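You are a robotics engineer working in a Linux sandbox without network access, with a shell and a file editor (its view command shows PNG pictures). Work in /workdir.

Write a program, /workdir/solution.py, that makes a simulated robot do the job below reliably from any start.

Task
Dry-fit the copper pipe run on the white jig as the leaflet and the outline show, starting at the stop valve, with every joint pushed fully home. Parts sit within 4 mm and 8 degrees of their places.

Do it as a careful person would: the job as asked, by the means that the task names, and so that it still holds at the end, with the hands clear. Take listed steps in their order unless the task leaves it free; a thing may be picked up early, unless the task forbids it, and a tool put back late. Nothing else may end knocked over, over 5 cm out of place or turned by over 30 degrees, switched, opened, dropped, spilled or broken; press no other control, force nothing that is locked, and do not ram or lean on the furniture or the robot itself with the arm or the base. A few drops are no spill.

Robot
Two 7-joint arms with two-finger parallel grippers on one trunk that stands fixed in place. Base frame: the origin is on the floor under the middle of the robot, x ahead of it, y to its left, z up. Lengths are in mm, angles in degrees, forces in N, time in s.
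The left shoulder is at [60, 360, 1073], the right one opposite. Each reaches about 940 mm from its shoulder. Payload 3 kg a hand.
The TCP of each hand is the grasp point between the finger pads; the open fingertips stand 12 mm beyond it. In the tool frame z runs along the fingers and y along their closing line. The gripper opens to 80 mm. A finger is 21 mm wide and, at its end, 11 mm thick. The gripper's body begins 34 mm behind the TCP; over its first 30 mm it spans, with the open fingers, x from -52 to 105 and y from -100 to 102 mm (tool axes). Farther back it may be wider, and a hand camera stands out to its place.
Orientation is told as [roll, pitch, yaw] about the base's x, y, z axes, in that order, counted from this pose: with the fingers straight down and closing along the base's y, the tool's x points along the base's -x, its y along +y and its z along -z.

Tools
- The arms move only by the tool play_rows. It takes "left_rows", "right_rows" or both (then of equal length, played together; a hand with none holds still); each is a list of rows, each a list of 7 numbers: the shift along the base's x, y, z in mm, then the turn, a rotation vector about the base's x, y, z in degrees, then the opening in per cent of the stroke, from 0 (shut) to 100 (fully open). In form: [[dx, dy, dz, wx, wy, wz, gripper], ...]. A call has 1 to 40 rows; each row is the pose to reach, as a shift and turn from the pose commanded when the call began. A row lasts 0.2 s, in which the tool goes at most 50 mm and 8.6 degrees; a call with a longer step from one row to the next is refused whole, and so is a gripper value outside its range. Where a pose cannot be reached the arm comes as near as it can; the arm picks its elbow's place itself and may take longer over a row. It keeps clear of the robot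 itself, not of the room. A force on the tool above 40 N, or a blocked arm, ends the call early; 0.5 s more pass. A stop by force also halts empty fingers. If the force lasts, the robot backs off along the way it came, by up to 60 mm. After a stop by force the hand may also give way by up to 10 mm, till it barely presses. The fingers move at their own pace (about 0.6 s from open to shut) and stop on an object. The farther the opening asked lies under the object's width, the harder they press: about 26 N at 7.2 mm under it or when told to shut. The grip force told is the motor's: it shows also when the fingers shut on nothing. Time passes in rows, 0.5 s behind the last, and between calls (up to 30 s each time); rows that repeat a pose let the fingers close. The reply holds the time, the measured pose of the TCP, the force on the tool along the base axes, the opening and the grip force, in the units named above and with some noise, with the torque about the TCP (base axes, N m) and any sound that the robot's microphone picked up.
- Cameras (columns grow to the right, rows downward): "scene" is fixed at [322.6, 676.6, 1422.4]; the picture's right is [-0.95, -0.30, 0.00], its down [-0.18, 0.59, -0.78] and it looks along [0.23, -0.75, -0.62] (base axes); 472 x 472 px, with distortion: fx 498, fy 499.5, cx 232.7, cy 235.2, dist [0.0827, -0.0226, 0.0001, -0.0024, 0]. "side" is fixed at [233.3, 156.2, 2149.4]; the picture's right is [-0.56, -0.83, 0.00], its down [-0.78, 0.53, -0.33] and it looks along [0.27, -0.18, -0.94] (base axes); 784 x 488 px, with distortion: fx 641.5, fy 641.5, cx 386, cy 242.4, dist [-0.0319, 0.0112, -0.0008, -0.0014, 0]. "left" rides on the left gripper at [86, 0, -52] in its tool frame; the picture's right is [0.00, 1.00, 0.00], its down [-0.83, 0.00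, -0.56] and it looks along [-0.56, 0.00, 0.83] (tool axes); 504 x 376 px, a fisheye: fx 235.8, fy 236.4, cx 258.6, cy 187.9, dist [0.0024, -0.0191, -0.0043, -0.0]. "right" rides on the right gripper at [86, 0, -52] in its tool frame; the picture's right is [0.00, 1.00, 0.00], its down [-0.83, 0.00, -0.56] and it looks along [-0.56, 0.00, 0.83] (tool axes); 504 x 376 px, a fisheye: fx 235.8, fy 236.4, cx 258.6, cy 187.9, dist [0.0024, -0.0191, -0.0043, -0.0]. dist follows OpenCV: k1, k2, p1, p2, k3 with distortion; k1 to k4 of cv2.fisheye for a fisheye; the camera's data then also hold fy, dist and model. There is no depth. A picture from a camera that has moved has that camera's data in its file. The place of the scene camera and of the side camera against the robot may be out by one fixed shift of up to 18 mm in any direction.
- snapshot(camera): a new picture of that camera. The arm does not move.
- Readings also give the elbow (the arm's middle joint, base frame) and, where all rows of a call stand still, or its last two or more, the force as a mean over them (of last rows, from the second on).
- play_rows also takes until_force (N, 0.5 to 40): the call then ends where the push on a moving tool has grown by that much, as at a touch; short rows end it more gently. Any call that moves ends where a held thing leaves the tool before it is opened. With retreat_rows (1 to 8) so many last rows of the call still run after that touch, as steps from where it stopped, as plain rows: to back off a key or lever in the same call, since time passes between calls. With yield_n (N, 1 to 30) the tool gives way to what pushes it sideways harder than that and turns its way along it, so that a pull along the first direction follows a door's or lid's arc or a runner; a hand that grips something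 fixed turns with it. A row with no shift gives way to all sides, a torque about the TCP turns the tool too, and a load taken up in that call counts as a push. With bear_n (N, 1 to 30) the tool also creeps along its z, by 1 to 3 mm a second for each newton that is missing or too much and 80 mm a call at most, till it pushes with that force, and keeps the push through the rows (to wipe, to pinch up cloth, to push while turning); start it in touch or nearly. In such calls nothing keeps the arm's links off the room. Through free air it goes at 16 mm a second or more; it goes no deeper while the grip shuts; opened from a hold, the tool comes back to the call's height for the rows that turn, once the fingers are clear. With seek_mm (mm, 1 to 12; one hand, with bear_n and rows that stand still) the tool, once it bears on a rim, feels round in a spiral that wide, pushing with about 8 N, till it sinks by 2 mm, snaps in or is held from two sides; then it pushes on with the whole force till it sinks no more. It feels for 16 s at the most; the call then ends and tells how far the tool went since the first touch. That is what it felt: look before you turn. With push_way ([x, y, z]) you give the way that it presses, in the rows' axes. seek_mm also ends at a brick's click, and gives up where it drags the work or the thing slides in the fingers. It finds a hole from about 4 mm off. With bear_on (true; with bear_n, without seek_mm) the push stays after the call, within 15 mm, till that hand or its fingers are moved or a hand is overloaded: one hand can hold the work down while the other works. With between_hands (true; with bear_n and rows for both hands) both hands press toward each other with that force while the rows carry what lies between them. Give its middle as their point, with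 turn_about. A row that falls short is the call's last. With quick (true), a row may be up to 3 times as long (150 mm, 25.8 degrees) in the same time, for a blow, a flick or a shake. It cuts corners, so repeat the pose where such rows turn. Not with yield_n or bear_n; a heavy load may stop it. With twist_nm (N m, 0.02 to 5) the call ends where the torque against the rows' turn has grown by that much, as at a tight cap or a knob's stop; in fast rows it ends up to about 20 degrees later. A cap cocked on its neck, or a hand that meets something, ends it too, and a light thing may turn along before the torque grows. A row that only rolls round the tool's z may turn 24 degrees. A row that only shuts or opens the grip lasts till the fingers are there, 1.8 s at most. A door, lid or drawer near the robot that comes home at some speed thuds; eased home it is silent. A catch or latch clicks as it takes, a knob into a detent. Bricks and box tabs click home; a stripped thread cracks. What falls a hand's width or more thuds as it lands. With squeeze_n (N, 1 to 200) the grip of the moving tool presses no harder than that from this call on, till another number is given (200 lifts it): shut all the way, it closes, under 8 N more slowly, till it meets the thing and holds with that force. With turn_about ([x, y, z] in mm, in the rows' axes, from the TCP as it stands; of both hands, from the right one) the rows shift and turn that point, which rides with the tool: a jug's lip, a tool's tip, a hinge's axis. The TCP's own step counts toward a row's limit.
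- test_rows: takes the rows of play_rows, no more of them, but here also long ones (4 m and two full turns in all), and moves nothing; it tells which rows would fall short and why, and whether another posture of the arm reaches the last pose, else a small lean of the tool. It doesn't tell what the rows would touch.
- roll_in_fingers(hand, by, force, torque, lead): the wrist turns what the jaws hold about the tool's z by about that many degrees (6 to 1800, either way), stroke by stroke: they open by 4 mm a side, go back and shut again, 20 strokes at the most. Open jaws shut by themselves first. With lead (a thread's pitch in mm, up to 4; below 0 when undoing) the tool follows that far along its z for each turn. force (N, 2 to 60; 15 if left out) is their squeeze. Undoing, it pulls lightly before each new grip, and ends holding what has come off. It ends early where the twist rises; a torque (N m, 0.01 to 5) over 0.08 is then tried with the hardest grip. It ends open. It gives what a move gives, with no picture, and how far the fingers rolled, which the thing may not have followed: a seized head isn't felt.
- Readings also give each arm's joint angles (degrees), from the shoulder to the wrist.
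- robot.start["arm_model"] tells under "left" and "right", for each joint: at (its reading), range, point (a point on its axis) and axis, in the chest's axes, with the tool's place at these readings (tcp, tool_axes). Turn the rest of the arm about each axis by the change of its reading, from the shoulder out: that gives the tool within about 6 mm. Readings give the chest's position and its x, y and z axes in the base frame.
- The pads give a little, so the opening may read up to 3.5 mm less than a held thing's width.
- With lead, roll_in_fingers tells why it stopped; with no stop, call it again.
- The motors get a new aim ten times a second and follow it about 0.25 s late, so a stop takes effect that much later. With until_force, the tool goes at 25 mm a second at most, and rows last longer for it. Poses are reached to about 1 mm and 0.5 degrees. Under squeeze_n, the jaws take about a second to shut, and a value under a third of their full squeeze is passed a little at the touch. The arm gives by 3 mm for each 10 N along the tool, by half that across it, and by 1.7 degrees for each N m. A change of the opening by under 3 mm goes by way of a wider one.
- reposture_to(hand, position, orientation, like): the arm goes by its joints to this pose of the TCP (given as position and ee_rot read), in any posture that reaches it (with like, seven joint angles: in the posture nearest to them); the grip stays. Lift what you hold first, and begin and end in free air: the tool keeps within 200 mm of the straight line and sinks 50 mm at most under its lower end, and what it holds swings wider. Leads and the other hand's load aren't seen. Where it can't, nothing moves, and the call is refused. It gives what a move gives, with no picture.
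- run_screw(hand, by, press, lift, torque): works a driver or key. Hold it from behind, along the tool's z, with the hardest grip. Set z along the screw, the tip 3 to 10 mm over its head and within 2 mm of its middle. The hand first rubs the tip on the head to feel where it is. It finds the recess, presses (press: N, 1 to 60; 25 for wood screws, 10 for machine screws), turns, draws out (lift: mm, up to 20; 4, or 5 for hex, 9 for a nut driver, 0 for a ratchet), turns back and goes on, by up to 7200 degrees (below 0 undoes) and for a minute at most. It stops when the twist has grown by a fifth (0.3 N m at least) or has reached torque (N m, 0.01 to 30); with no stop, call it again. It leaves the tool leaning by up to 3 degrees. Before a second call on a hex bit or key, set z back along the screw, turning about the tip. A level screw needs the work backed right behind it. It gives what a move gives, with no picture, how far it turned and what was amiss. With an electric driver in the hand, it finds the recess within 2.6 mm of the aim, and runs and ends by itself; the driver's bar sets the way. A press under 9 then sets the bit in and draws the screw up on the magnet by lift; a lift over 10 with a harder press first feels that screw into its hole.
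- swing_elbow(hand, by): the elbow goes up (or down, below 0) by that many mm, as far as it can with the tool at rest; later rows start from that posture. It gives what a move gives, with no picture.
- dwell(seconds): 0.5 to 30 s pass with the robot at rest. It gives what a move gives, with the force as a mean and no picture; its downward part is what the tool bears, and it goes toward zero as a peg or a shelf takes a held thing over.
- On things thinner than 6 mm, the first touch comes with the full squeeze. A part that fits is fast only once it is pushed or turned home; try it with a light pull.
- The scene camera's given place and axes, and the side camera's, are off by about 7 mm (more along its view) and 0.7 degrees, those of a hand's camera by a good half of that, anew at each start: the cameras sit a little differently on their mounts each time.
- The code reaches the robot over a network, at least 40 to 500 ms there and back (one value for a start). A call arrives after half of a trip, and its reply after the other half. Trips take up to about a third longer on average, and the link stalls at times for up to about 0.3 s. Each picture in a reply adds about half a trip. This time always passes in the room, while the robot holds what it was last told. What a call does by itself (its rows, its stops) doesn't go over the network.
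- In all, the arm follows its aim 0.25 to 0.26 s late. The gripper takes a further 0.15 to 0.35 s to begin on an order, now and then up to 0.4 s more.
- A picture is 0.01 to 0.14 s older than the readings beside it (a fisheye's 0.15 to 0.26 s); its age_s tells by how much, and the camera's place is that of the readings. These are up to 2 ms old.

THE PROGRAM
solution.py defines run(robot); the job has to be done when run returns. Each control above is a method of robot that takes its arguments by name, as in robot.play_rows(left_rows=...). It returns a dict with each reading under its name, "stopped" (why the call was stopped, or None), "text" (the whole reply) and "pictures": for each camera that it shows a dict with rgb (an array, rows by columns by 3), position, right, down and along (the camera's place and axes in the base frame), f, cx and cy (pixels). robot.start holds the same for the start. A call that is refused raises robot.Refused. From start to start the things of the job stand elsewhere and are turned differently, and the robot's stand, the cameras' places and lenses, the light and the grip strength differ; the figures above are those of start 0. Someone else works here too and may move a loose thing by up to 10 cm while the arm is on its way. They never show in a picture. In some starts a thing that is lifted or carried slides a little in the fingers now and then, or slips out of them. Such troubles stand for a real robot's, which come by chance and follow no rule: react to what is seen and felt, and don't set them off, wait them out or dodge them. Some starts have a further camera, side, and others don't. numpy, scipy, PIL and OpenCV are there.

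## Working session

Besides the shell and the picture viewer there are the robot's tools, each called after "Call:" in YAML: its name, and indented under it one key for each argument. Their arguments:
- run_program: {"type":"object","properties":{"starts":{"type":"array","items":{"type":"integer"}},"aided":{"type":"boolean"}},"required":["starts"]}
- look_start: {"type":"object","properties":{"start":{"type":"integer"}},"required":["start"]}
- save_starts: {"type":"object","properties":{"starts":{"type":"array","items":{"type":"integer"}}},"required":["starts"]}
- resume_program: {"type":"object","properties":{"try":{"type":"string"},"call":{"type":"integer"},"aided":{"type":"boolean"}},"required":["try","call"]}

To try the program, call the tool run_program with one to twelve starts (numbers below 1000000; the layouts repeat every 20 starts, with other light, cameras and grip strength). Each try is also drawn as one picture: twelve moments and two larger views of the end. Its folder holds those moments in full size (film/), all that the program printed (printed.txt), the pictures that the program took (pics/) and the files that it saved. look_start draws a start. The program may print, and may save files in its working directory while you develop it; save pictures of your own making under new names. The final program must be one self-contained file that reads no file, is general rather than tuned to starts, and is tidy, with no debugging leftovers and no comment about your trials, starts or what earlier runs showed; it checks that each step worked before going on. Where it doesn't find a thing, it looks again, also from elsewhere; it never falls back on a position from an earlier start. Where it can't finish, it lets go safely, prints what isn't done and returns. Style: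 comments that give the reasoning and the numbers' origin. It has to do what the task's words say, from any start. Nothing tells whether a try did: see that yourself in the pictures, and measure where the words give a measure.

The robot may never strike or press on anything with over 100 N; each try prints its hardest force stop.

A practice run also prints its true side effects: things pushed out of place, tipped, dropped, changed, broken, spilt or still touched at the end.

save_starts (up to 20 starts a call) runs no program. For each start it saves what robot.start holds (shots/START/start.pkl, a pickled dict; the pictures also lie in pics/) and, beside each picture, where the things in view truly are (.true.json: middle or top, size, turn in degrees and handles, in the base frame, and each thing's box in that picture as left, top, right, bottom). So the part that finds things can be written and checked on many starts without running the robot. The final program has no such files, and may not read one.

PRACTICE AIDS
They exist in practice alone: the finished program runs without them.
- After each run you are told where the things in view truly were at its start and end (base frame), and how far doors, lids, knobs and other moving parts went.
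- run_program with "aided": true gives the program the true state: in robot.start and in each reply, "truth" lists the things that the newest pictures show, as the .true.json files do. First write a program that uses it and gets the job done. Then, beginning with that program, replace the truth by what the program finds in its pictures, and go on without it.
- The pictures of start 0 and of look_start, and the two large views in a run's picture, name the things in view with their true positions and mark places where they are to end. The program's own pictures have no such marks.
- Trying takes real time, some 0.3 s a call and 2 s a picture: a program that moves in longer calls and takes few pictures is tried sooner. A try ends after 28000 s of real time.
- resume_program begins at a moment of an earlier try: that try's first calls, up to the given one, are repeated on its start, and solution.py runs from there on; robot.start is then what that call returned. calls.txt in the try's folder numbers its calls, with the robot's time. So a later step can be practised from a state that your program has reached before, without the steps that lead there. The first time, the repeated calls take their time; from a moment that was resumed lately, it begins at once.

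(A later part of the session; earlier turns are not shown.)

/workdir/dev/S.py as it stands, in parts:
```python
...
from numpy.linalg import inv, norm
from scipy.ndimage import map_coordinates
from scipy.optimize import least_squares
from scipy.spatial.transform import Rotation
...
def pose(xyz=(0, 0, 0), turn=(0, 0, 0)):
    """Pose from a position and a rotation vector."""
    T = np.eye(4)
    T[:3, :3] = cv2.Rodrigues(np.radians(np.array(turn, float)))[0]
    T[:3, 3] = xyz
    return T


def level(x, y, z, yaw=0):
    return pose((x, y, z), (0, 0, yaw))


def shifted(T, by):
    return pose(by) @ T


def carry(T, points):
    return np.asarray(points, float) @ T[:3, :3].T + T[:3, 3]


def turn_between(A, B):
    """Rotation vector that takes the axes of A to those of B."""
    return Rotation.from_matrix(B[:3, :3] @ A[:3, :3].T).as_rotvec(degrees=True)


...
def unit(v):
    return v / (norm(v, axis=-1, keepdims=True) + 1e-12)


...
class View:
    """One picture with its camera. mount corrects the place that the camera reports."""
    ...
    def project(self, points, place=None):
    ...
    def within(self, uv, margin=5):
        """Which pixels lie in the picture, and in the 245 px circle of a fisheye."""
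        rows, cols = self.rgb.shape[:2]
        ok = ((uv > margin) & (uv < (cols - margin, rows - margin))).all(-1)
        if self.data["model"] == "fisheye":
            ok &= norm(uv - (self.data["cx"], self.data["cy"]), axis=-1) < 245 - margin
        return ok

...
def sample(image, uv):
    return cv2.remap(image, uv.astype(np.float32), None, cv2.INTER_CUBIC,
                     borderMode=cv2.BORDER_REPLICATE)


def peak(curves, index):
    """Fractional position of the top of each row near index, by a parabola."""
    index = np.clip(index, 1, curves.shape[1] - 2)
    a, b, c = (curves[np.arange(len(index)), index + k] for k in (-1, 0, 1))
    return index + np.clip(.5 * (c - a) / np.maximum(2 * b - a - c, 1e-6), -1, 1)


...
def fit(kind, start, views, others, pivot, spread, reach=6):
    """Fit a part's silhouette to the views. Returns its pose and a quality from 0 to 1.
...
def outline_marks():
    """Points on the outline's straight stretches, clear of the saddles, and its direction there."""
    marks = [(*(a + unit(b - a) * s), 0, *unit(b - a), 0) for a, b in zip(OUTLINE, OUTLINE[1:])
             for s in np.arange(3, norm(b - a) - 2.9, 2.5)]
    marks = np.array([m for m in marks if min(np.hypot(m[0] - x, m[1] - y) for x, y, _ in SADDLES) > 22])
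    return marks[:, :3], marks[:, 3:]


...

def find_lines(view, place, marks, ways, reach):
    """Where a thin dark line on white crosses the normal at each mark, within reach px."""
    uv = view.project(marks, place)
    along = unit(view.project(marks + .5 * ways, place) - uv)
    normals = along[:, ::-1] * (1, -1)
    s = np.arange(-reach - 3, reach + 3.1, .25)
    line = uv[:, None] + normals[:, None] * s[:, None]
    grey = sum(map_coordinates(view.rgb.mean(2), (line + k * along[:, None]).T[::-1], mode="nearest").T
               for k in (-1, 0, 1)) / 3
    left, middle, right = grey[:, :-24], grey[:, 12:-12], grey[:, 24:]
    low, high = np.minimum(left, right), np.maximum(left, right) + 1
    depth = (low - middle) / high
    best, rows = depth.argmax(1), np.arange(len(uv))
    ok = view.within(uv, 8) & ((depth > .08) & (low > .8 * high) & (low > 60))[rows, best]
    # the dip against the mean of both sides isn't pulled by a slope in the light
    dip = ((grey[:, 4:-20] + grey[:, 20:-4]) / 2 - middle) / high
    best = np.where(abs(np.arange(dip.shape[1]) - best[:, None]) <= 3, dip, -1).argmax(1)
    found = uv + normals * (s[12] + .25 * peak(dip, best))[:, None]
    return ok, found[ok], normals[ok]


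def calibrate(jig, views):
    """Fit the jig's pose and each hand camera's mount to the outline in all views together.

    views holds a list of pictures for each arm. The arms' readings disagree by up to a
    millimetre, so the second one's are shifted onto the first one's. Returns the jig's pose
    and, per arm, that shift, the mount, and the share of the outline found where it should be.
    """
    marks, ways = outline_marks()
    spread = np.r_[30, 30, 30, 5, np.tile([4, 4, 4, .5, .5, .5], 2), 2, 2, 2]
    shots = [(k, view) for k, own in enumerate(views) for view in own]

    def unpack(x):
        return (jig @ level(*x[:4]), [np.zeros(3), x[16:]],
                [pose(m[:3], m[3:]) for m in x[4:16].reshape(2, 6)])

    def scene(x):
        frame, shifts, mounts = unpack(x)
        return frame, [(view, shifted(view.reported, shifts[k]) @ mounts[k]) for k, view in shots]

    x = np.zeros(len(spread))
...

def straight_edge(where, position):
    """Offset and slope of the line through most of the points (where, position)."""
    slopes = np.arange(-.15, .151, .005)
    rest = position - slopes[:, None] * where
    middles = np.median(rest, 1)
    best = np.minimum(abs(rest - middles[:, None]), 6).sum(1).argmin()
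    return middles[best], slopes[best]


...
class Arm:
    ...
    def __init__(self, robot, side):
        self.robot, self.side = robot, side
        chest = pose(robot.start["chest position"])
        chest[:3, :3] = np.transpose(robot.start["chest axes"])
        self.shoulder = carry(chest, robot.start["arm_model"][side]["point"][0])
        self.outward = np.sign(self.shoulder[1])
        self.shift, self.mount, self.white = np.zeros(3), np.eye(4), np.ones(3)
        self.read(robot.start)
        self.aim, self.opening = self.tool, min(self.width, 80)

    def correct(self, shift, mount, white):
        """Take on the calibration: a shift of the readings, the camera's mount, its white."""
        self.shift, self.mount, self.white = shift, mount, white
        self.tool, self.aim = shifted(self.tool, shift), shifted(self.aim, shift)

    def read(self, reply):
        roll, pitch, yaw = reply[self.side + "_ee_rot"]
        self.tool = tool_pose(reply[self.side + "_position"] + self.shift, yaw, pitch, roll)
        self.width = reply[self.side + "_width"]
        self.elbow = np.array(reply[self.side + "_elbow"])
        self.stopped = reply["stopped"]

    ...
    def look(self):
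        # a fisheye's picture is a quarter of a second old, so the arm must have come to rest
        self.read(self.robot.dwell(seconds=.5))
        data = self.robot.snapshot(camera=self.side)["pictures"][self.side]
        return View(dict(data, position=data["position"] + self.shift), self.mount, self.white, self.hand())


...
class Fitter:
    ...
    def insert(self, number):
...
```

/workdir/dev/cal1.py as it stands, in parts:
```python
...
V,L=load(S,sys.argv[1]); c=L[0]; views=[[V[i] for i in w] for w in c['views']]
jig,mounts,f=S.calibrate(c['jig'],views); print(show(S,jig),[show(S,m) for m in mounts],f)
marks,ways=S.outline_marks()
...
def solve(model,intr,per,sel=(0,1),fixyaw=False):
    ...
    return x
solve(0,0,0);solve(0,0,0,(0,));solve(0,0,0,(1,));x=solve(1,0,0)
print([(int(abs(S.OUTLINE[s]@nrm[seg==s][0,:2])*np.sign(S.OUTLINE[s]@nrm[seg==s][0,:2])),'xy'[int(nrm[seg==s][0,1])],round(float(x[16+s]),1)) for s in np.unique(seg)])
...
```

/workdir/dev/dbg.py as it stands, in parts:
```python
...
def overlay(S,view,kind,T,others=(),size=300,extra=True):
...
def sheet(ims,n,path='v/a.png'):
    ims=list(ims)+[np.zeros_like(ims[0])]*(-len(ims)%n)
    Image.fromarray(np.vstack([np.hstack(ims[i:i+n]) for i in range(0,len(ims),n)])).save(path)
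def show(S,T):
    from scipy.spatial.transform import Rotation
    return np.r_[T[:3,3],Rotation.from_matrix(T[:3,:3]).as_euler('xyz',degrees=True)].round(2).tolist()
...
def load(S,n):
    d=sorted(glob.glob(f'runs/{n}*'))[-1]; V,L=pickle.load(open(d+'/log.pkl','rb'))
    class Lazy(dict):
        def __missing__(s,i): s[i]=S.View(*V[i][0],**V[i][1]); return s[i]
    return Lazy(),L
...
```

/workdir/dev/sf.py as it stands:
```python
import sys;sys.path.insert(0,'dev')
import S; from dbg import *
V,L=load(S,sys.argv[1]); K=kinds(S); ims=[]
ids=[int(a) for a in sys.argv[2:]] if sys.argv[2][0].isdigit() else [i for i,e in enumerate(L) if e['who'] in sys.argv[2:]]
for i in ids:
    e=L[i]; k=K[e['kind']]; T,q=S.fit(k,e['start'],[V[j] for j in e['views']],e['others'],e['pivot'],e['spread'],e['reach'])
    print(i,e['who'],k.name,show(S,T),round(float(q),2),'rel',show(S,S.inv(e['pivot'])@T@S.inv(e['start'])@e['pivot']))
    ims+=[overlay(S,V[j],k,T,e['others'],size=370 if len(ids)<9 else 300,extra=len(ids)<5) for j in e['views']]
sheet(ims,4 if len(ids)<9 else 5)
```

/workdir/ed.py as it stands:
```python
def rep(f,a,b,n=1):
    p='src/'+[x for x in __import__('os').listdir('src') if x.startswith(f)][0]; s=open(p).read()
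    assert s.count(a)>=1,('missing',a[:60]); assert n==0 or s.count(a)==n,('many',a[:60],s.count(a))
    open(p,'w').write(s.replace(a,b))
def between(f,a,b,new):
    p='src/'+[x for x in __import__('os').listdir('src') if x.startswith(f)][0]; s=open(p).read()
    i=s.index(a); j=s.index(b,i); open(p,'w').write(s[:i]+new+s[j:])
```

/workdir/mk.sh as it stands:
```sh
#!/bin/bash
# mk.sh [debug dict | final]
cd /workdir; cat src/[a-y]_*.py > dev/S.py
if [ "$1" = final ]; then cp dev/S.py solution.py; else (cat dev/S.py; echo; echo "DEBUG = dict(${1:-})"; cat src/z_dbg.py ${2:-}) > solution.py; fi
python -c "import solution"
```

Call:
run_program:
  starts: [4]

```text
start 4: the program ran to its end; ended at 319 s after 234 calls; force stops 0; side effects: cr pipe2 is still touched; picture: runs/012_start4/film.png
truly, at the start (base frame, mm): medium copper pipe middle [602.0, -353.0, 765.0], turned -93.0 degrees; beaded copper tee middle [497.0, -231.0, 769.0], turned -93.0 degrees; medium copper pipe middle [609.0, -203.0, 765.0], turned -93.0 degrees; beaded copper tee middle [414.0, -227.0, 769.0], turned -93.0 degrees; short copper pipe middle [596.0, -503.0, 765.0], turned -93.0 degrees; beaded copper elbow middle [492.0, -330.0, 769.0], turned -93.0 degrees; long copper pipe middle [598.0, -453.0, 765.0], turned -93.0 degrees; copper stop end middle [487.0, -414.0, 769.0], turned -93.0 degrees; short copper pipe middle [607.0, -253.0, 765.0], turned -93.0 degrees; beaded copper elbow middle [409.0, -326.0, 769.0], turned -93.0 degrees; long copper pipe middle [604.0, -303.0, 765.0], turned -93.0 degrees; copper stop end middle [484.0, -480.0, 769.0], turned -93.0 degrees; short copper pipe middle [600.0, -403.0, 765.0], turned -93.0 degrees; brass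 tap adaptor middle [413.0, -411.0, 768.0], turned -93.0 degrees; thread cap middle [404.0, -477.0, 767.0], turned -93.0 degrees; copper kit board middle [514.0, -349.0, 750.0], turned -93.0 degrees
truly, at the end (base frame, mm): medium copper pipe middle [602.0, -353.0, 765.0], turned -93.0 degrees; beaded copper tee middle [497.0, -231.0, 769.0], turned -93.0 degrees; medium copper pipe middle [513.0, 152.0, 769.0], turned 1.0 degrees; beaded copper tee middle [414.0, -227.0, 769.0], turned -93.0 degrees; short copper pipe middle [596.0, -503.0, 765.0], turned -93.0 degrees; beaded copper elbow middle [492.0, -330.0, 769.0], turned -93.0 degrees; long copper pipe middle [598.0, -453.0, 765.0], turned -93.0 degrees; copper stop end middle [487.0, -414.0, 769.0], turned -93.0 degrees; short copper pipe middle [607.0, -253.0, 765.0], turned -93.0 degrees; beaded copper elbow middle [409.0, -326.0, 769.0], turned -93.0 degrees; long copper pipe middle [604.0, -303.0, 765.0], turned -93.0 degrees; copper stop end middle [484.0, -480.0, 769.0], turned -93.0 degrees; short copper pipe middle [600.0, -403.0, 765.0], turned -93.0 degrees; brass tap adaptor middle [413.0, -411.0, 768.0], turned -93.0 degrees; thread cap middle [404.0, -477.0, 767.0], turned -93.0 degrees; pipe run leaflet middle [809.0, -132.0, 873.0], turned -88.0 degrees
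 'at', [570.1, -200.8, 768.3, -0.0, -0.0, -2.7], 'relay', False)
   fit pick 3 0.93 [0.5, -0.6, 0.0, 0.0, 0.0, 0.1]
137s pick [0] 20.8
   fit check_hold 4 0.68 [-0.7, -0.1, -0.1, 0.0, 5.6, 0.7]
   blocked [-0.65 -0.16  0.04] (np.float64(0.0), np.float64(0.0))
   blocked [-0.65 -0.36 -0.96] (np.float64(0.0), np.float64(-0.75))
   blocked [-0.65 -0.26  0.44] (np.float64(0.25), np.float64(0.75))
   blocked [-0.55  0.04 -0.46] (np.float64(0.5), np.float64(-0.5))
   blocked [-0.65  0.34  0.24] (np.float64(0.75), np.float64(0.0))
   blocked [-0.65 -0.56  0.74] (np.float64(0.0), np.float64(1.25))
   blocked [-0.74 -1.16  0.84] (np.float64(-1.0), np.float64(0.0))
   blocked [-0.55  0.54 -0.86] (np.float64(1.0), np.float64(-0.5))
   blocked [-0.45  0.54 -0.16] (np.float64(0.75), np.float64(1.0))
   blocked [-0.75  0.34  1.34] (np.float64(0.5), np.float64(1.5))
   blocked [-0.55  0.74  0.24] (np.float64(1.25), np.float64(0.25))
   blocked [-0.74 -0.86 -0.1 ] (np.float64(-1.25), np.float64(-0.5))
   blocked [-0.64  0.16 -2.21] (np.float64(0.0), np.float64(-1.75))
   blocked [-0.64 -0.24  1.69] (np.float64(-0.5), np.float64(1.75))
   blocked [-0.37  0.34 -2.37] (np.float64(-1.25), np.float64(-1.0))
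   blocked [-0.45  1.95  0.6 ] (np.float64(1.25), np.float64(1.0))
   blocked [-0.35  0.98 -0.7 ] (np.float64(1.5), np.float64(-0.25))
   blocked [-0.58 -0.47 -1.78] (np.float64(-1.0), np.float64(-1.5))
   blocked [-0.25  1.08 -2.46] (np.float64(1.0), np.float64(-1.75))
   blocked [-0.64  1.02  1.5 ] (np.float64(1.25), np.float64(1.5))
   blocked [-1.34 -1.02  0.45] (np.float64(-1.75), np.float64(0.0))
   blocked [-1.14 -1.04 -0.2 ] (np.float64(-1.75), np.float64(-0.5))
   blocked [-0.95  1.28  2.15] (np.float64(0.5), np.float64(2.25))
   blocked [-0.63 -0.89  2.2 ] (np.float64(-1.0), np.float64(2.0))
   blocked [-0.35 -0.6  -1.16] (np.float64(-1.5), np.float64(-1.5))
Trouble("the medium pipe didn't find the joint") [('run', 1383), ('fit_part', 1363), ('g', 1439), ('insert', 1284)]
time: 319.2
left_position: [378.4, 559.7, 1031.4]
left_ee_rot: [-0.2, -0.1, -0.1]
left_force: [-0.1, 0.5, -1.2]
left_ft_torque: [0.02, 0.01, 0.02]
left_width: 80.0
left_finger_force: 0.0
left_joint angles: [-16.8, -28.6, -15.2, 152.6, -8.5, 55.5, -25.4]
left_elbow: [-22.0, 357.1, 1388.3]
right_position: [513.9, 112.9, 768.2]
right_ee_rot: [0.0, -5.7, 90.6]
right_force: [-7.0, 2.0, 1.0]
right_ft_torque: [0.08, 0.03, 0.2]
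right_width: 20.8
right_finger_force: 35.3
right_joint angles: [33.9, 44.1,
```

```bash
cd /workdir; head -5 runs/012_start4/printed.txt | cut -c1-330; python dev/sf.py 012 4; python - <<'E'
import sys;sys.path.insert(0,'dev')
import S; from dbg import *
V,L=load(S,'012'); e=L[4]; v=V[e['views'][0]]; k=S.MEDIUM
T,q=S.fit(k,e['start'],[v],e['others'],e['pivot'],e['spread'],e['reach'])
sheet([overlay(S,v,k,e['start'],e['others'],600),overlay(S,v,k,T,e['others'],600)],2)
E
```

```text
cal [510.0, 106.0, 752.0, 0.0, 0.0, 0.0] [0.89 0.91] [1.01 0.27 0.06]
80s survey_jig [8] ([513.3, 111.6, 751.7, 0.0, 0.0, -0.2], [([3.5, 1.9, 4.4, -0.0, 0.4, 0.3], [1.01, 1.0, 0.92]), ([-4.0, 0.5, -1.6, -0.4, -0.0, -0.3], [1.02, 1.0, 0.9])])
102s take_stock [6] short (600,-403,177;0.99) long p(598,-453,177;0.95) short (595,-503,177;0.95) long p(605,-303,177;0.92) short (607,-253,178;0.93) medium(603,-353,-3;0.91) medium(610,-203,-2;0.82) elbow(483,-320,-91;0.80) stop e(486,-413,-94;0.75) elbow(400,-316,-91;0.69) tee(488,-228,-93;0.67) thread(403,-476,175;0.70) stop 
102s survey_table [6] ([([50.0, -686.0, -12.0], [-0.01, 1.0, 0.0]), ([208.0, -350.0, -12.0], [-0.94, -0.03, 0.34])], [3.8, -462.3, 2.0, 0.0, 0.0, 87.9], array([168., 155.]))
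119s measure [1] ('medium pipe', [609.1, -202.7, 764.9, -0.0, -0.0, -2.7], np.float32(0.85), 2)
4 check_hold medium pipe [514.73, 151.55, 797.47, 0.17, 5.55, 88.9] 0.68 rel [-0.67, -0.09, -0.12, 0.04, 5.65, 0.72]
```

View /workdir/v/a.png

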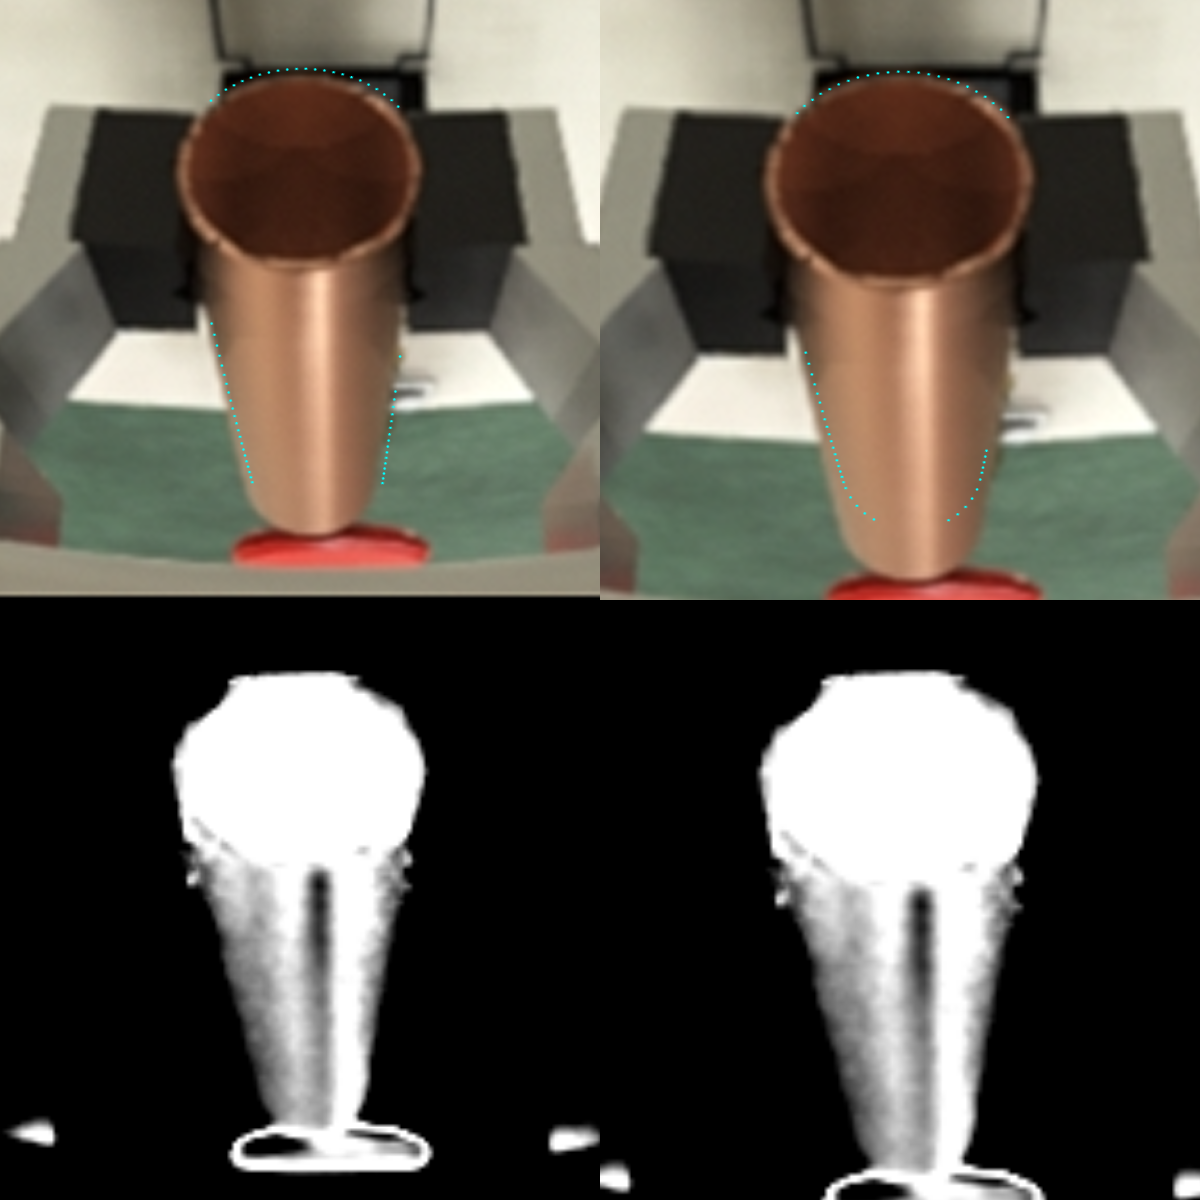

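```bash
cd /workdir; python - <<'E'
s=open('dev/cal1.py').read()
s=s.replace("jig,mounts,f=S.calibrate(c['jig'],views); print(show(S,jig),[show(S,m) for m in mounts],f)","jig,sh,mounts,f=S.calibrate(c['jig'],views)\nfor v in views[1]: v.reported=S.shifted(v.reported,sh[1])")
s=s[:s.index('solve(0,0,0);')]+'''
x=solve(1,0,1); per=x[26+ns:].reshape(-1,6)
J=jig@S.level(*x[:4])
for (k,v),p in zip(shots,per):
    m=x[4+6*k:10+6*k]; C=v.reported@mounts[k]@S.pose(m[:3],m[3:]); C2=C@S.pose(p[:3],p[3:]); t=S.carry(C,(0,0,130)); print((S.carry(C2@S.inv(C),t)-t),end=' ')
'''
open('dev/cal2.py','w').write(s)
E
python dev/cal2.py 011; echo; python dev/cal2.py 012
```

```text
model 1 intr 0 per 1 (0, 1) cost 32.4 jig [512.98, 111.71, 752.08, 0.0, 0.0, -0.04] dm [-0.03  0.09  0.43  0.01 -0.01  0.06  0.11  0.13  0.47  0.   -0.04  0.08] intr [0. 0. 0. 0. 0. 0. 0. 0. 0. 0.]
    [0.25 0.13 0.05 0.09 0.07 0.06 0.13 0.17 0.1  0.05 0.08 0.05 0.05 0.12]
[0.23 0.4  0.23] [ 0.21 -0.03  0.01] [-0.01  0.04  0.01] [-0.06 -0.09 -0.2 ] [-0.07 -0.07 -0.04] [ 0.06 -0.18 -0.15] [-0.23 -0.15  0.21] [ 0.01 -0.34  0.55] [ 0.06  0.   -0.17] [ 0.16  0.08 -0.15] [ 0.1  -0.04 -0.16] [-0.12 -0.01 -0.13] [-0.04  0.08  0.02] [0.23 0.07 0.18] 
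model 1 intr 0 per 1 (0, 1) cost 29.8 jig [513.23, 111.59, 751.74, 0.0, 0.0, -0.07] dm [-0.19  0.08  0.21 -0.03  0.03 -0.17 -0.18  0.14  0.19  0.01  0.04 -0.16] intr [0. 0. 0. 0. 0. 0. 0. 0. 0. 0.]
    [0.19 0.11 0.04 0.08 0.08 0.06 0.14 0.13 0.11 0.05 0.07 0.06 0.05 0.13]
[-0.15 -0.08  0.02] [0.08 0.16 0.02] [0.13 0.21 0.05] [ 0.18 -0.05 -0.15] [ 0.17 -0.04  0.07] [ 0.14 -0.11  0.07] [ 0.06 -0.23 -0.05] [-0.13 -0.14  0.53] [-0.1   0.12 -0.04] [-0.   -0.1  -0.23] [-0.12  0.06 -0.01] [ 0.3  -0.05 -0.08] [-0.01  0.06 -0.01] [ 0.03 -0.1  -0.  ] 
```

```bash
cd /workdir; python - <<'E'
from ed import *
between('d','def find_lines','def straight_edge','''def find_lines(view, place, marks, ways, reach):
    """Where a thin dark line on white crosses the normal at each mark, within reach px."""
    uv = view.project(marks, place)
    along = unit(view.project(marks + .5 * ways, place) - uv)
    normals = along[:, ::-1] * (1, -1)
    s = np.arange(-reach - 3, reach + 3.1, .25)
    line = uv[:, None] + normals[:, None] * s[:, None]
    grey = sum(sample(view.rgb.mean(2), line + k * along[:, None]) for k in (-1, 0, 1)) / 3
    left, middle, right = grey[:, :-24], grey[:, 12:-12], grey[:, 24:]
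    low, high = np.minimum(left, right), np.maximum(left, right) + 1
    depth = (low - middle) / high
    best, rows = depth.argmax(1), np.arange(len(uv))
    ok = view.within(uv, 8) & ((depth > .08) & (low > .8 * high) & (low > 60))[rows, best]
    # the dip against the mean of both sides isn't pulled by a slope in the light
    dip = ((grey[:, 4:-20] + grey[:, 20:-4]) / 2 - middle) / high
    best = np.where(abs(np.arange(dip.shape[1]) - best[:, None]) <= 3, dip, -1).argmax(1)
    found = uv + normals * (s[12] + .25 * peak(dip, best))[:, None]
    return ok, found[ok], normals[ok]


def locate(view, jig):
    """The camera's pose in the jig frame, from the outline alone; None if that isn't seen well."""
    marks, ways = outline_marks()
    guess, x = inv(jig) @ view.place, np.zeros(6)
    spread = np.array([6, 6, 6, 1, 1, 1])
    for reach in (14, 10, 6, 4, 2, 1.5):
        ok, uv, normals = find_lines(view, guess @ pose(x[:3], x[3:]), marks, ways, reach)

        def misfit(x):
            return ((view.project(marks[ok], guess @ pose(x[:3], x[3:])) - uv) * normals).sum(1)

        x = least_squares(lambda x: np.r_[misfit(x), .3 * x / spread], x, loss="cauchy",
                          f_scale=max(.3, reach / 5), max_nfev=10).x
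    # lines of both directions must agree, or the fit has only slid along one of them
    agreeing = abs(ways[ok][abs(misfit(x)) < .6]).sum(0)
    return guess @ pose(x[:3], x[3:]) if min(agreeing[:2]) > 50 else None


def calibrate(jig, shots):
    """The jig's pose and both cameras' mounts that best explain all the shots.

    A shot is the camera's number, its reported pose and its pose in the jig frame. Reported
    poses scatter by about 0.15 mm and 0.06 degrees, mounts by 4 mm and 0.5 degrees.
    """
    spread = np.r_[30, 30, 30, 5, np.tile([4, 4, 4, .5, .5, .5], 2)]

    def unpack(x):
        return jig @ level(*x[:4]), [pose(m[:3], m[3:]) for m in x[4:].reshape(2, 6)]

    def misfit(x):
        frame, mounts = unpack(x)
        pairs = [(reported @ mounts[k], frame @ seen) for k, reported, seen in shots]
        return np.concatenate([np.r_[(A - B)[:3, 3] / .15, turn_between(B, A) / .06] for A, B in pairs]
                              + [x / spread])

    x = least_squares(misfit, np.zeros(16)).x
    return unpack(least_squares(misfit, x, loss="soft_l1", f_scale=2).x)


''')
rep('a','from scipy.ndimage import map_coordinates\n','')
rep('e','''        self.shift, self.mount, self.white = np.zeros(3), np.eye(4), np.ones(3)
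''','''        self.mount, self.white = np.eye(4), np.ones(3)
''')
between('e','    def correct(','    def read(','')
rep('e','''"_position"] + self.shift, yaw''','''"_position"], yaw''')
rep('e','View(dict(data, position=data["position"] + self.shift), self.mount','View(data, self.mount')
E
./mk.sh; cat > dev/cal3.py <<'E'
import sys;sys.path.insert(0,'dev')
import S,time; from dbg import *
np.set_printoptions(precision=2,suppress=True,linewidth=200)
for n in sys.argv[1:]:
    V,L=load(S,n); c=L[0]; t=time.time()
    shots=[(k,V[i].reported,S.locate(V[i],c['jig'])) for k,w in enumerate(c['views']) for i in w]
    jig,m=S.calibrate(c['jig'],shots); print(show(S,jig),[show(S,a) for a in m],time.time()-t)
    r=np.array([np.r_[(A-B)[:3,3],S.turn_between(B,A)] for A,B in [(r@m[k],jig@s) for k,r,s in shots]]); print(r if n==sys.argv[1] else '',r.std(0))
E
python dev/cal3.py 011 012
```

```text
[512.64, 111.39, 750.9, 0.0, 0.0, 0.01] [[3.31, 1.6, 4.94, 0.03, 0.38, 0.05], [-4.32, 0.94, -0.92, -0.31, 0.03, -0.5]] 2.873223066329956
[[-0.48 -1.99 -0.26  0.38 -0.02  0.06]
 [ 0.21  0.65  0.16 -0.07 -0.02 -0.06]
 [ 0.15 -0.02  0.31  0.11  0.11  0.01]
 [ 0.08  0.01 -0.    0.17  0.01  0.07]
 [ 0.2   0.5   0.27 -0.13  0.03 -0.09]
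 [ 0.07 -0.14 -0.14  0.12 -0.05 -0.01]
 [ 0.16 -0.36 -0.4   0.15 -0.08 -0.01]
 [-0.65  0.99 -0.82 -0.18 -0.16 -0.  ]
 [ 0.44  0.13  0.49 -0.01  0.11 -0.05]
 [-0.17 -0.03  0.25  0.04  0.02 -0.  ]
 [-0.03 -0.43  0.25  0.12  0.02  0.1 ]
 [ 0.07  0.07  0.03 -0.05 -0.02 -0.04]
 [-0.09 -0.03 -0.25 -0.03 -0.01 -0.01]
 [-1.02 -0.04 -0.24  0.   -0.1   0.02]] [0.38 0.65 0.34 0.14 0.07 0.05]
[512.44, 111.47, 750.84, 0.0, 0.0, 0.08] [[3.18, 1.48, 5.15, -0.02, 0.42, -0.03], [-4.38, 0.8, -0.85, -0.32, 0.04, -0.56]] 2.818509817123413
 [0.43 0.27 0.27 0.09 0.08 0.04]
```

```bash
cd /workdir; cat mk.sh; cat ed.py; wc -l src/*; cat src/a_head.py src/b_parts.py
```

```text
#!/bin/bash
# mk.sh [debug dict | final]
cd /workdir; cat src/[a-y]_*.py > dev/S.py
if [ "$1" = final ]; then cp dev/S.py solution.py; else (cat dev/S.py; echo; echo "DEBUG = dict(${1:-})"; cat src/z_dbg.py ${2:-}) > solution.py; fi
python -c "import solution"
def rep(f,a,b,n=1):
    p='src/'+[x for x in __import__('os').listdir('src') if x.startswith(f)][0]; s=open(p).read()
    assert s.count(a)>=1,('missing',a[:60]); assert n==0 or s.count(a)==n,('many',a[:60],s.count(a))
    open(p,'w').write(s.replace(a,b))
def between(f,a,b,new):
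    p='src/'+[x for x in __import__('os').listdir('src') if x.startswith(f)][0]; s=open(p).read()
    i=s.index(a); j=s.index(b,i); open(p,'w').write(s[:i]+new+s[j:])
   87 src/a_head.py
  107 src/b_parts.py
  251 src/c_see.py
  113 src/d_jig.py
  144 src/e_arm.py
   98 src/f_site.py
   68 src/g_plan.py
  530 src/h_job.py
   55 src/z_dbg.py
 1453 total
"""Dry-fit the copper pipe run on the white jig, joint by joint from the stop valve.

Units are mm, degrees and N. A pose is a 4 x 4 matrix, in the base frame unless
said otherwise.
"""
import itertools
from collections import Counter, namedtuple

import cv2
import numpy as np
from numpy.linalg import inv, norm
from scipy.optimize import least_squares
from scipy.spatial.transform import Rotation


class Trouble(Exception):
    """A step went wrong in a way that a fresh look and another try may cure."""


# ------------------------------------------------------------------ geometry

def pose(xyz=(0, 0, 0), turn=(0, 0, 0)):
    """Pose from a position and a rotation vector."""
    T = np.eye(4)
    T[:3, :3] = cv2.Rodrigues(np.radians(np.array(turn, float)))[0]
    T[:3, 3] = xyz
    return T


def level(x, y, z, yaw=0):
    return pose((x, y, z), (0, 0, yaw))


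def shifted(T, by):
    return pose(by) @ T


def carry(T, points):
    return np.asarray(points, float) @ T[:3, :3].T + T[:3, 3]


def turn_between(A, B):
    """Rotation vector that takes the axes of A to those of B."""
    return Rotation.from_matrix(B[:3, :3] @ A[:3, :3].T).as_rotvec(degrees=True)


def heading(v):
    return np.degrees(np.arctan2(v[1], v[0]))


def wrap(angle):
    return (angle + 180) % 360 - 180


def unit(v):
    return v / (norm(v, axis=-1, keepdims=True) + 1e-12)


def box(low, high):
    return np.array(list(itertools.product(*zip(low, high))), float)


def lathe(profile, sides=36):
    """Vertices of a solid turned about x, from (x, radius) pairs."""
    a = np.arange(sides) * 2 * np.pi / sides
    return np.vstack([np.c_[np.full(sides, x), r * np.cos(a), r * np.sin(a)] for x, r in profile])


def skin(piece):
    """Points about 4 mm apart on the lines that join the first and last ring of a piece."""
    first, last = piece[piece[:, 0] == piece[0, 0]], piece[piece[:, 0] == piece[-1, 0]]
    count = int(abs(last[0, 0] - first[0, 0]) / 4) + 2
    return np.linspace(first, last, count).reshape(-1, 3)


UP = np.array([0., 0, 1])
DOWNWARD = pose(turn=(0, 180, 0))   # the tool's axes with the fingers straight down


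def tool_pose(xyz, yaw=0, pitch=0, roll=0):
    return level(*xyz, yaw) @ pose(turn=(0, pitch, 0)) @ pose(turn=(roll, 0, 0)) @ DOWNWARD


def tool_yaw(T):
    return wrap(heading(T[:3, 1]) - 90)


# ------------------------------------------------------------------ the parts and the jig
# All sizes here were measured in close pictures of the kit and of the printed outline.

AXIS = 14.5         # the run's axis over the jig: the fittings rest on their 29 mm beads
DEPTH = 19.5        # a pipe goes this far into a socket
QUARTER = level(0, 0, 0, 90)


def socket(mouth, radius=12.5):
    """The bead and the sleeve of a socket that opens toward +x at x = mouth."""
    bead = [(0, 12.5), (.6, 13.1), (2, 14), (3.2, 14.4), (4.2, 14.5), (5.2, 14.35), (6.4, 13.7),
            (7.7, radius)]
    return [lathe([(mouth - d, r) for d, r in bead]),
            lathe([(mouth - 7.7, radius), (mouth - 20, radius)])]


def bend():
    """The knee of an elbow, in slices, between sockets along +x and +y."""
    ring = lathe([(0, 12)]) - (0, 13, 0)
    rings = [carry(level(13, 13, 0, -a), ring) for a in np.linspace(0, 90, 7)]
    return [np.vstack(pair) for pair in zip(rings, rings[1:])]


# A way to grip a part: the point between the pads (part frame), the heading of the
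# closing line, the width there, and how much less it is liked than the best one.
# A grip that covers a mouth can only serve to move the part.
Grip = namedtuple("Grip", "x y across width cost covers", defaults=(0, False))


class Kind:
    """One sort of part: convex pieces in its own frame, which lies level when z is up.

    nose is the distance from the origin to the end that meets the joint, rest the
    height of the axis over what the part lies on.
    """

    def __init__(self, name, colour, pieces, nose, rest, grips, depth=DEPTH):
        self.name, self.colour, self.pieces = name, colour, pieces
        self.nose, self.rest, self.grips, self.depth = nose, rest, grips, depth
        self.is_pipe = name.endswith("pipe")
        self.is_round = name not in ("tee", "elbow")
        cloud = np.vstack([skin(p) for p in pieces] if self.is_pipe else pieces)
        self.cloud = cloud[np.unique(np.round(cloud / 2.5), axis=0, return_index=True)[1]]
        self.middle = (cloud.min(0) + cloud.max(0)) / 2


def pipe(name, length):
    # Held 9 mm from its free end, the fingers pass behind the saddle all the way home.
    half = length / 2
    grips = [Grip(s * (half - 9), 0, 90, 22, 1) for s in (1, -1)]
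    if length > 110:    # only a long pipe leaves room between the saddle and the socket
        grips += [Grip(s * 27, 0, 90, 22) for s in (1, -1)]
    if length < 78:     # only a short one fits between the fingers end to end
        grips.append(Grip(0, 0, 0, length, 3, True))
    return Kind(name + " pipe", "copper", [lathe([(-half, 11), (half, 11)])], half, 11, grips)


def turned(pieces, yaw):
    return [carry(level(0, 0, 0, yaw), p) for p in pieces]


SHORT, MEDIUM, LONG = pipe("short", 76), pipe("medium", 96), pipe("long", 116)
TEE = Kind("tee", "copper",
           socket(33) + turned(socket(33), 90) + turned(socket(33), 180)
           + [lathe([(-13, 12), (13, 12)])] + turned([lathe([(0, 12), (13, 12)])], 90),
           33, AXIS, [Grip(0, 29, 0, 29), Grip(29, 0, 90, 29, 1), Grip(-29, 0, 90, 29, 1)])
ELBOW = Kind("elbow", "copper", socket(33) + turned(socket(33), 90) + bend(),
             33, AXIS, [Grip(0, 29, 0, 29), Grip(29, 0, 90, 29)])
STOP_END = Kind("stop end", "copper",
                socket(12.5) + [lathe([(-7.5, 12.5), (-10, 12.2), (-11.7, 11), (-12.5, 9)])],
                12.5, AXIS, [Grip(-7, 0, 90, 25), Grip(0, 0, 0, 25, 3, True)])
ADAPTOR = Kind("adaptor", "brass",
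               socket(21.5, 13) + [lathe([(0, 15.5), (-7.5, 15.5)], 6),
                                   lathe([(-7.5, 10.4), (-21.5, 10.4)])],
               21.5, AXIS, [Grip(-19.5, 0, 90, 21), Grip(0, 0, 0, 43, 3, True)])
CAP = Kind("thread cap", "red", [lathe([(9, 13), (-8, 13), (-9, 12)])],
           9, 13, [Grip(-2.5, 0, 90, 26), Grip(0, 0, 0, 18, 3, True)], depth=14)

# The jig frame has its origin on the jig's top under the first tee, y toward the valve.
# The leaflet's steps: the part, its place (x, y, yaw), the heading in which it is pushed
# home, and the step whose part it joins (step 1 is the valve, which is fixed to the jig).
Step = namedtuple("Step", "kind x y yaw push joins")
STEPS = {
    2: Step(MEDIUM, 0, 61, 90, 90, 1),
    3: Step(TEE, 0, 0, 90, 90, 2),
    4: Step(MEDIUM, 0, -61.5, 90, 90, 3),
    5: Step(TEE, 0, -123, -90, 90, 4),
    6: Step(SHORT, 0, -174.5, 90, 90, 5),
    7: Step(ELBOW, 0, -226, 90, 90, 6),
    8: Step(LONG, -71.5, 0, 0, 0, 3),
    9: Step(STOP_END, -122.5, 0, 0, 0, 8),
    10: Step(SHORT, 51.5, -123, 180, 180, 5),
    11: Step(ELBOW, 103, -123, 90, 180, 10),
    12: Step(LONG, 103, -51.5, -90, -90, 11),
    13: Step(STOP_END, 103, -.5, -90, -90, 12),
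    14: Step(SHORT, -51.5, -226, 0, 0, 7),
    15: Step(ADAPTOR, -91.5, -226, 0, 0, 14),
    16: Step(CAP, -108, -226, 0, 0, 15),
}
SADDLES = [(0, 39, 90), (0, -84, 90), (0, -187, 90), (-104, 0, 0), (64, -123, 0),
           (103, -19, 90), (-64, -226, 0)]      # x, y and the heading of the pipe in it
PLATE = ((-167, -264), (136, 186))
VALVE = [box((-17, 90, 0), (17, 180, 32)), box((-22, 122, 0), (22, 168, 72))]  # body, wheel
TABLE_TO_JIG = 12   # the jig's thickness
TABLE_TO_KIT = 14   # the kit board's
```

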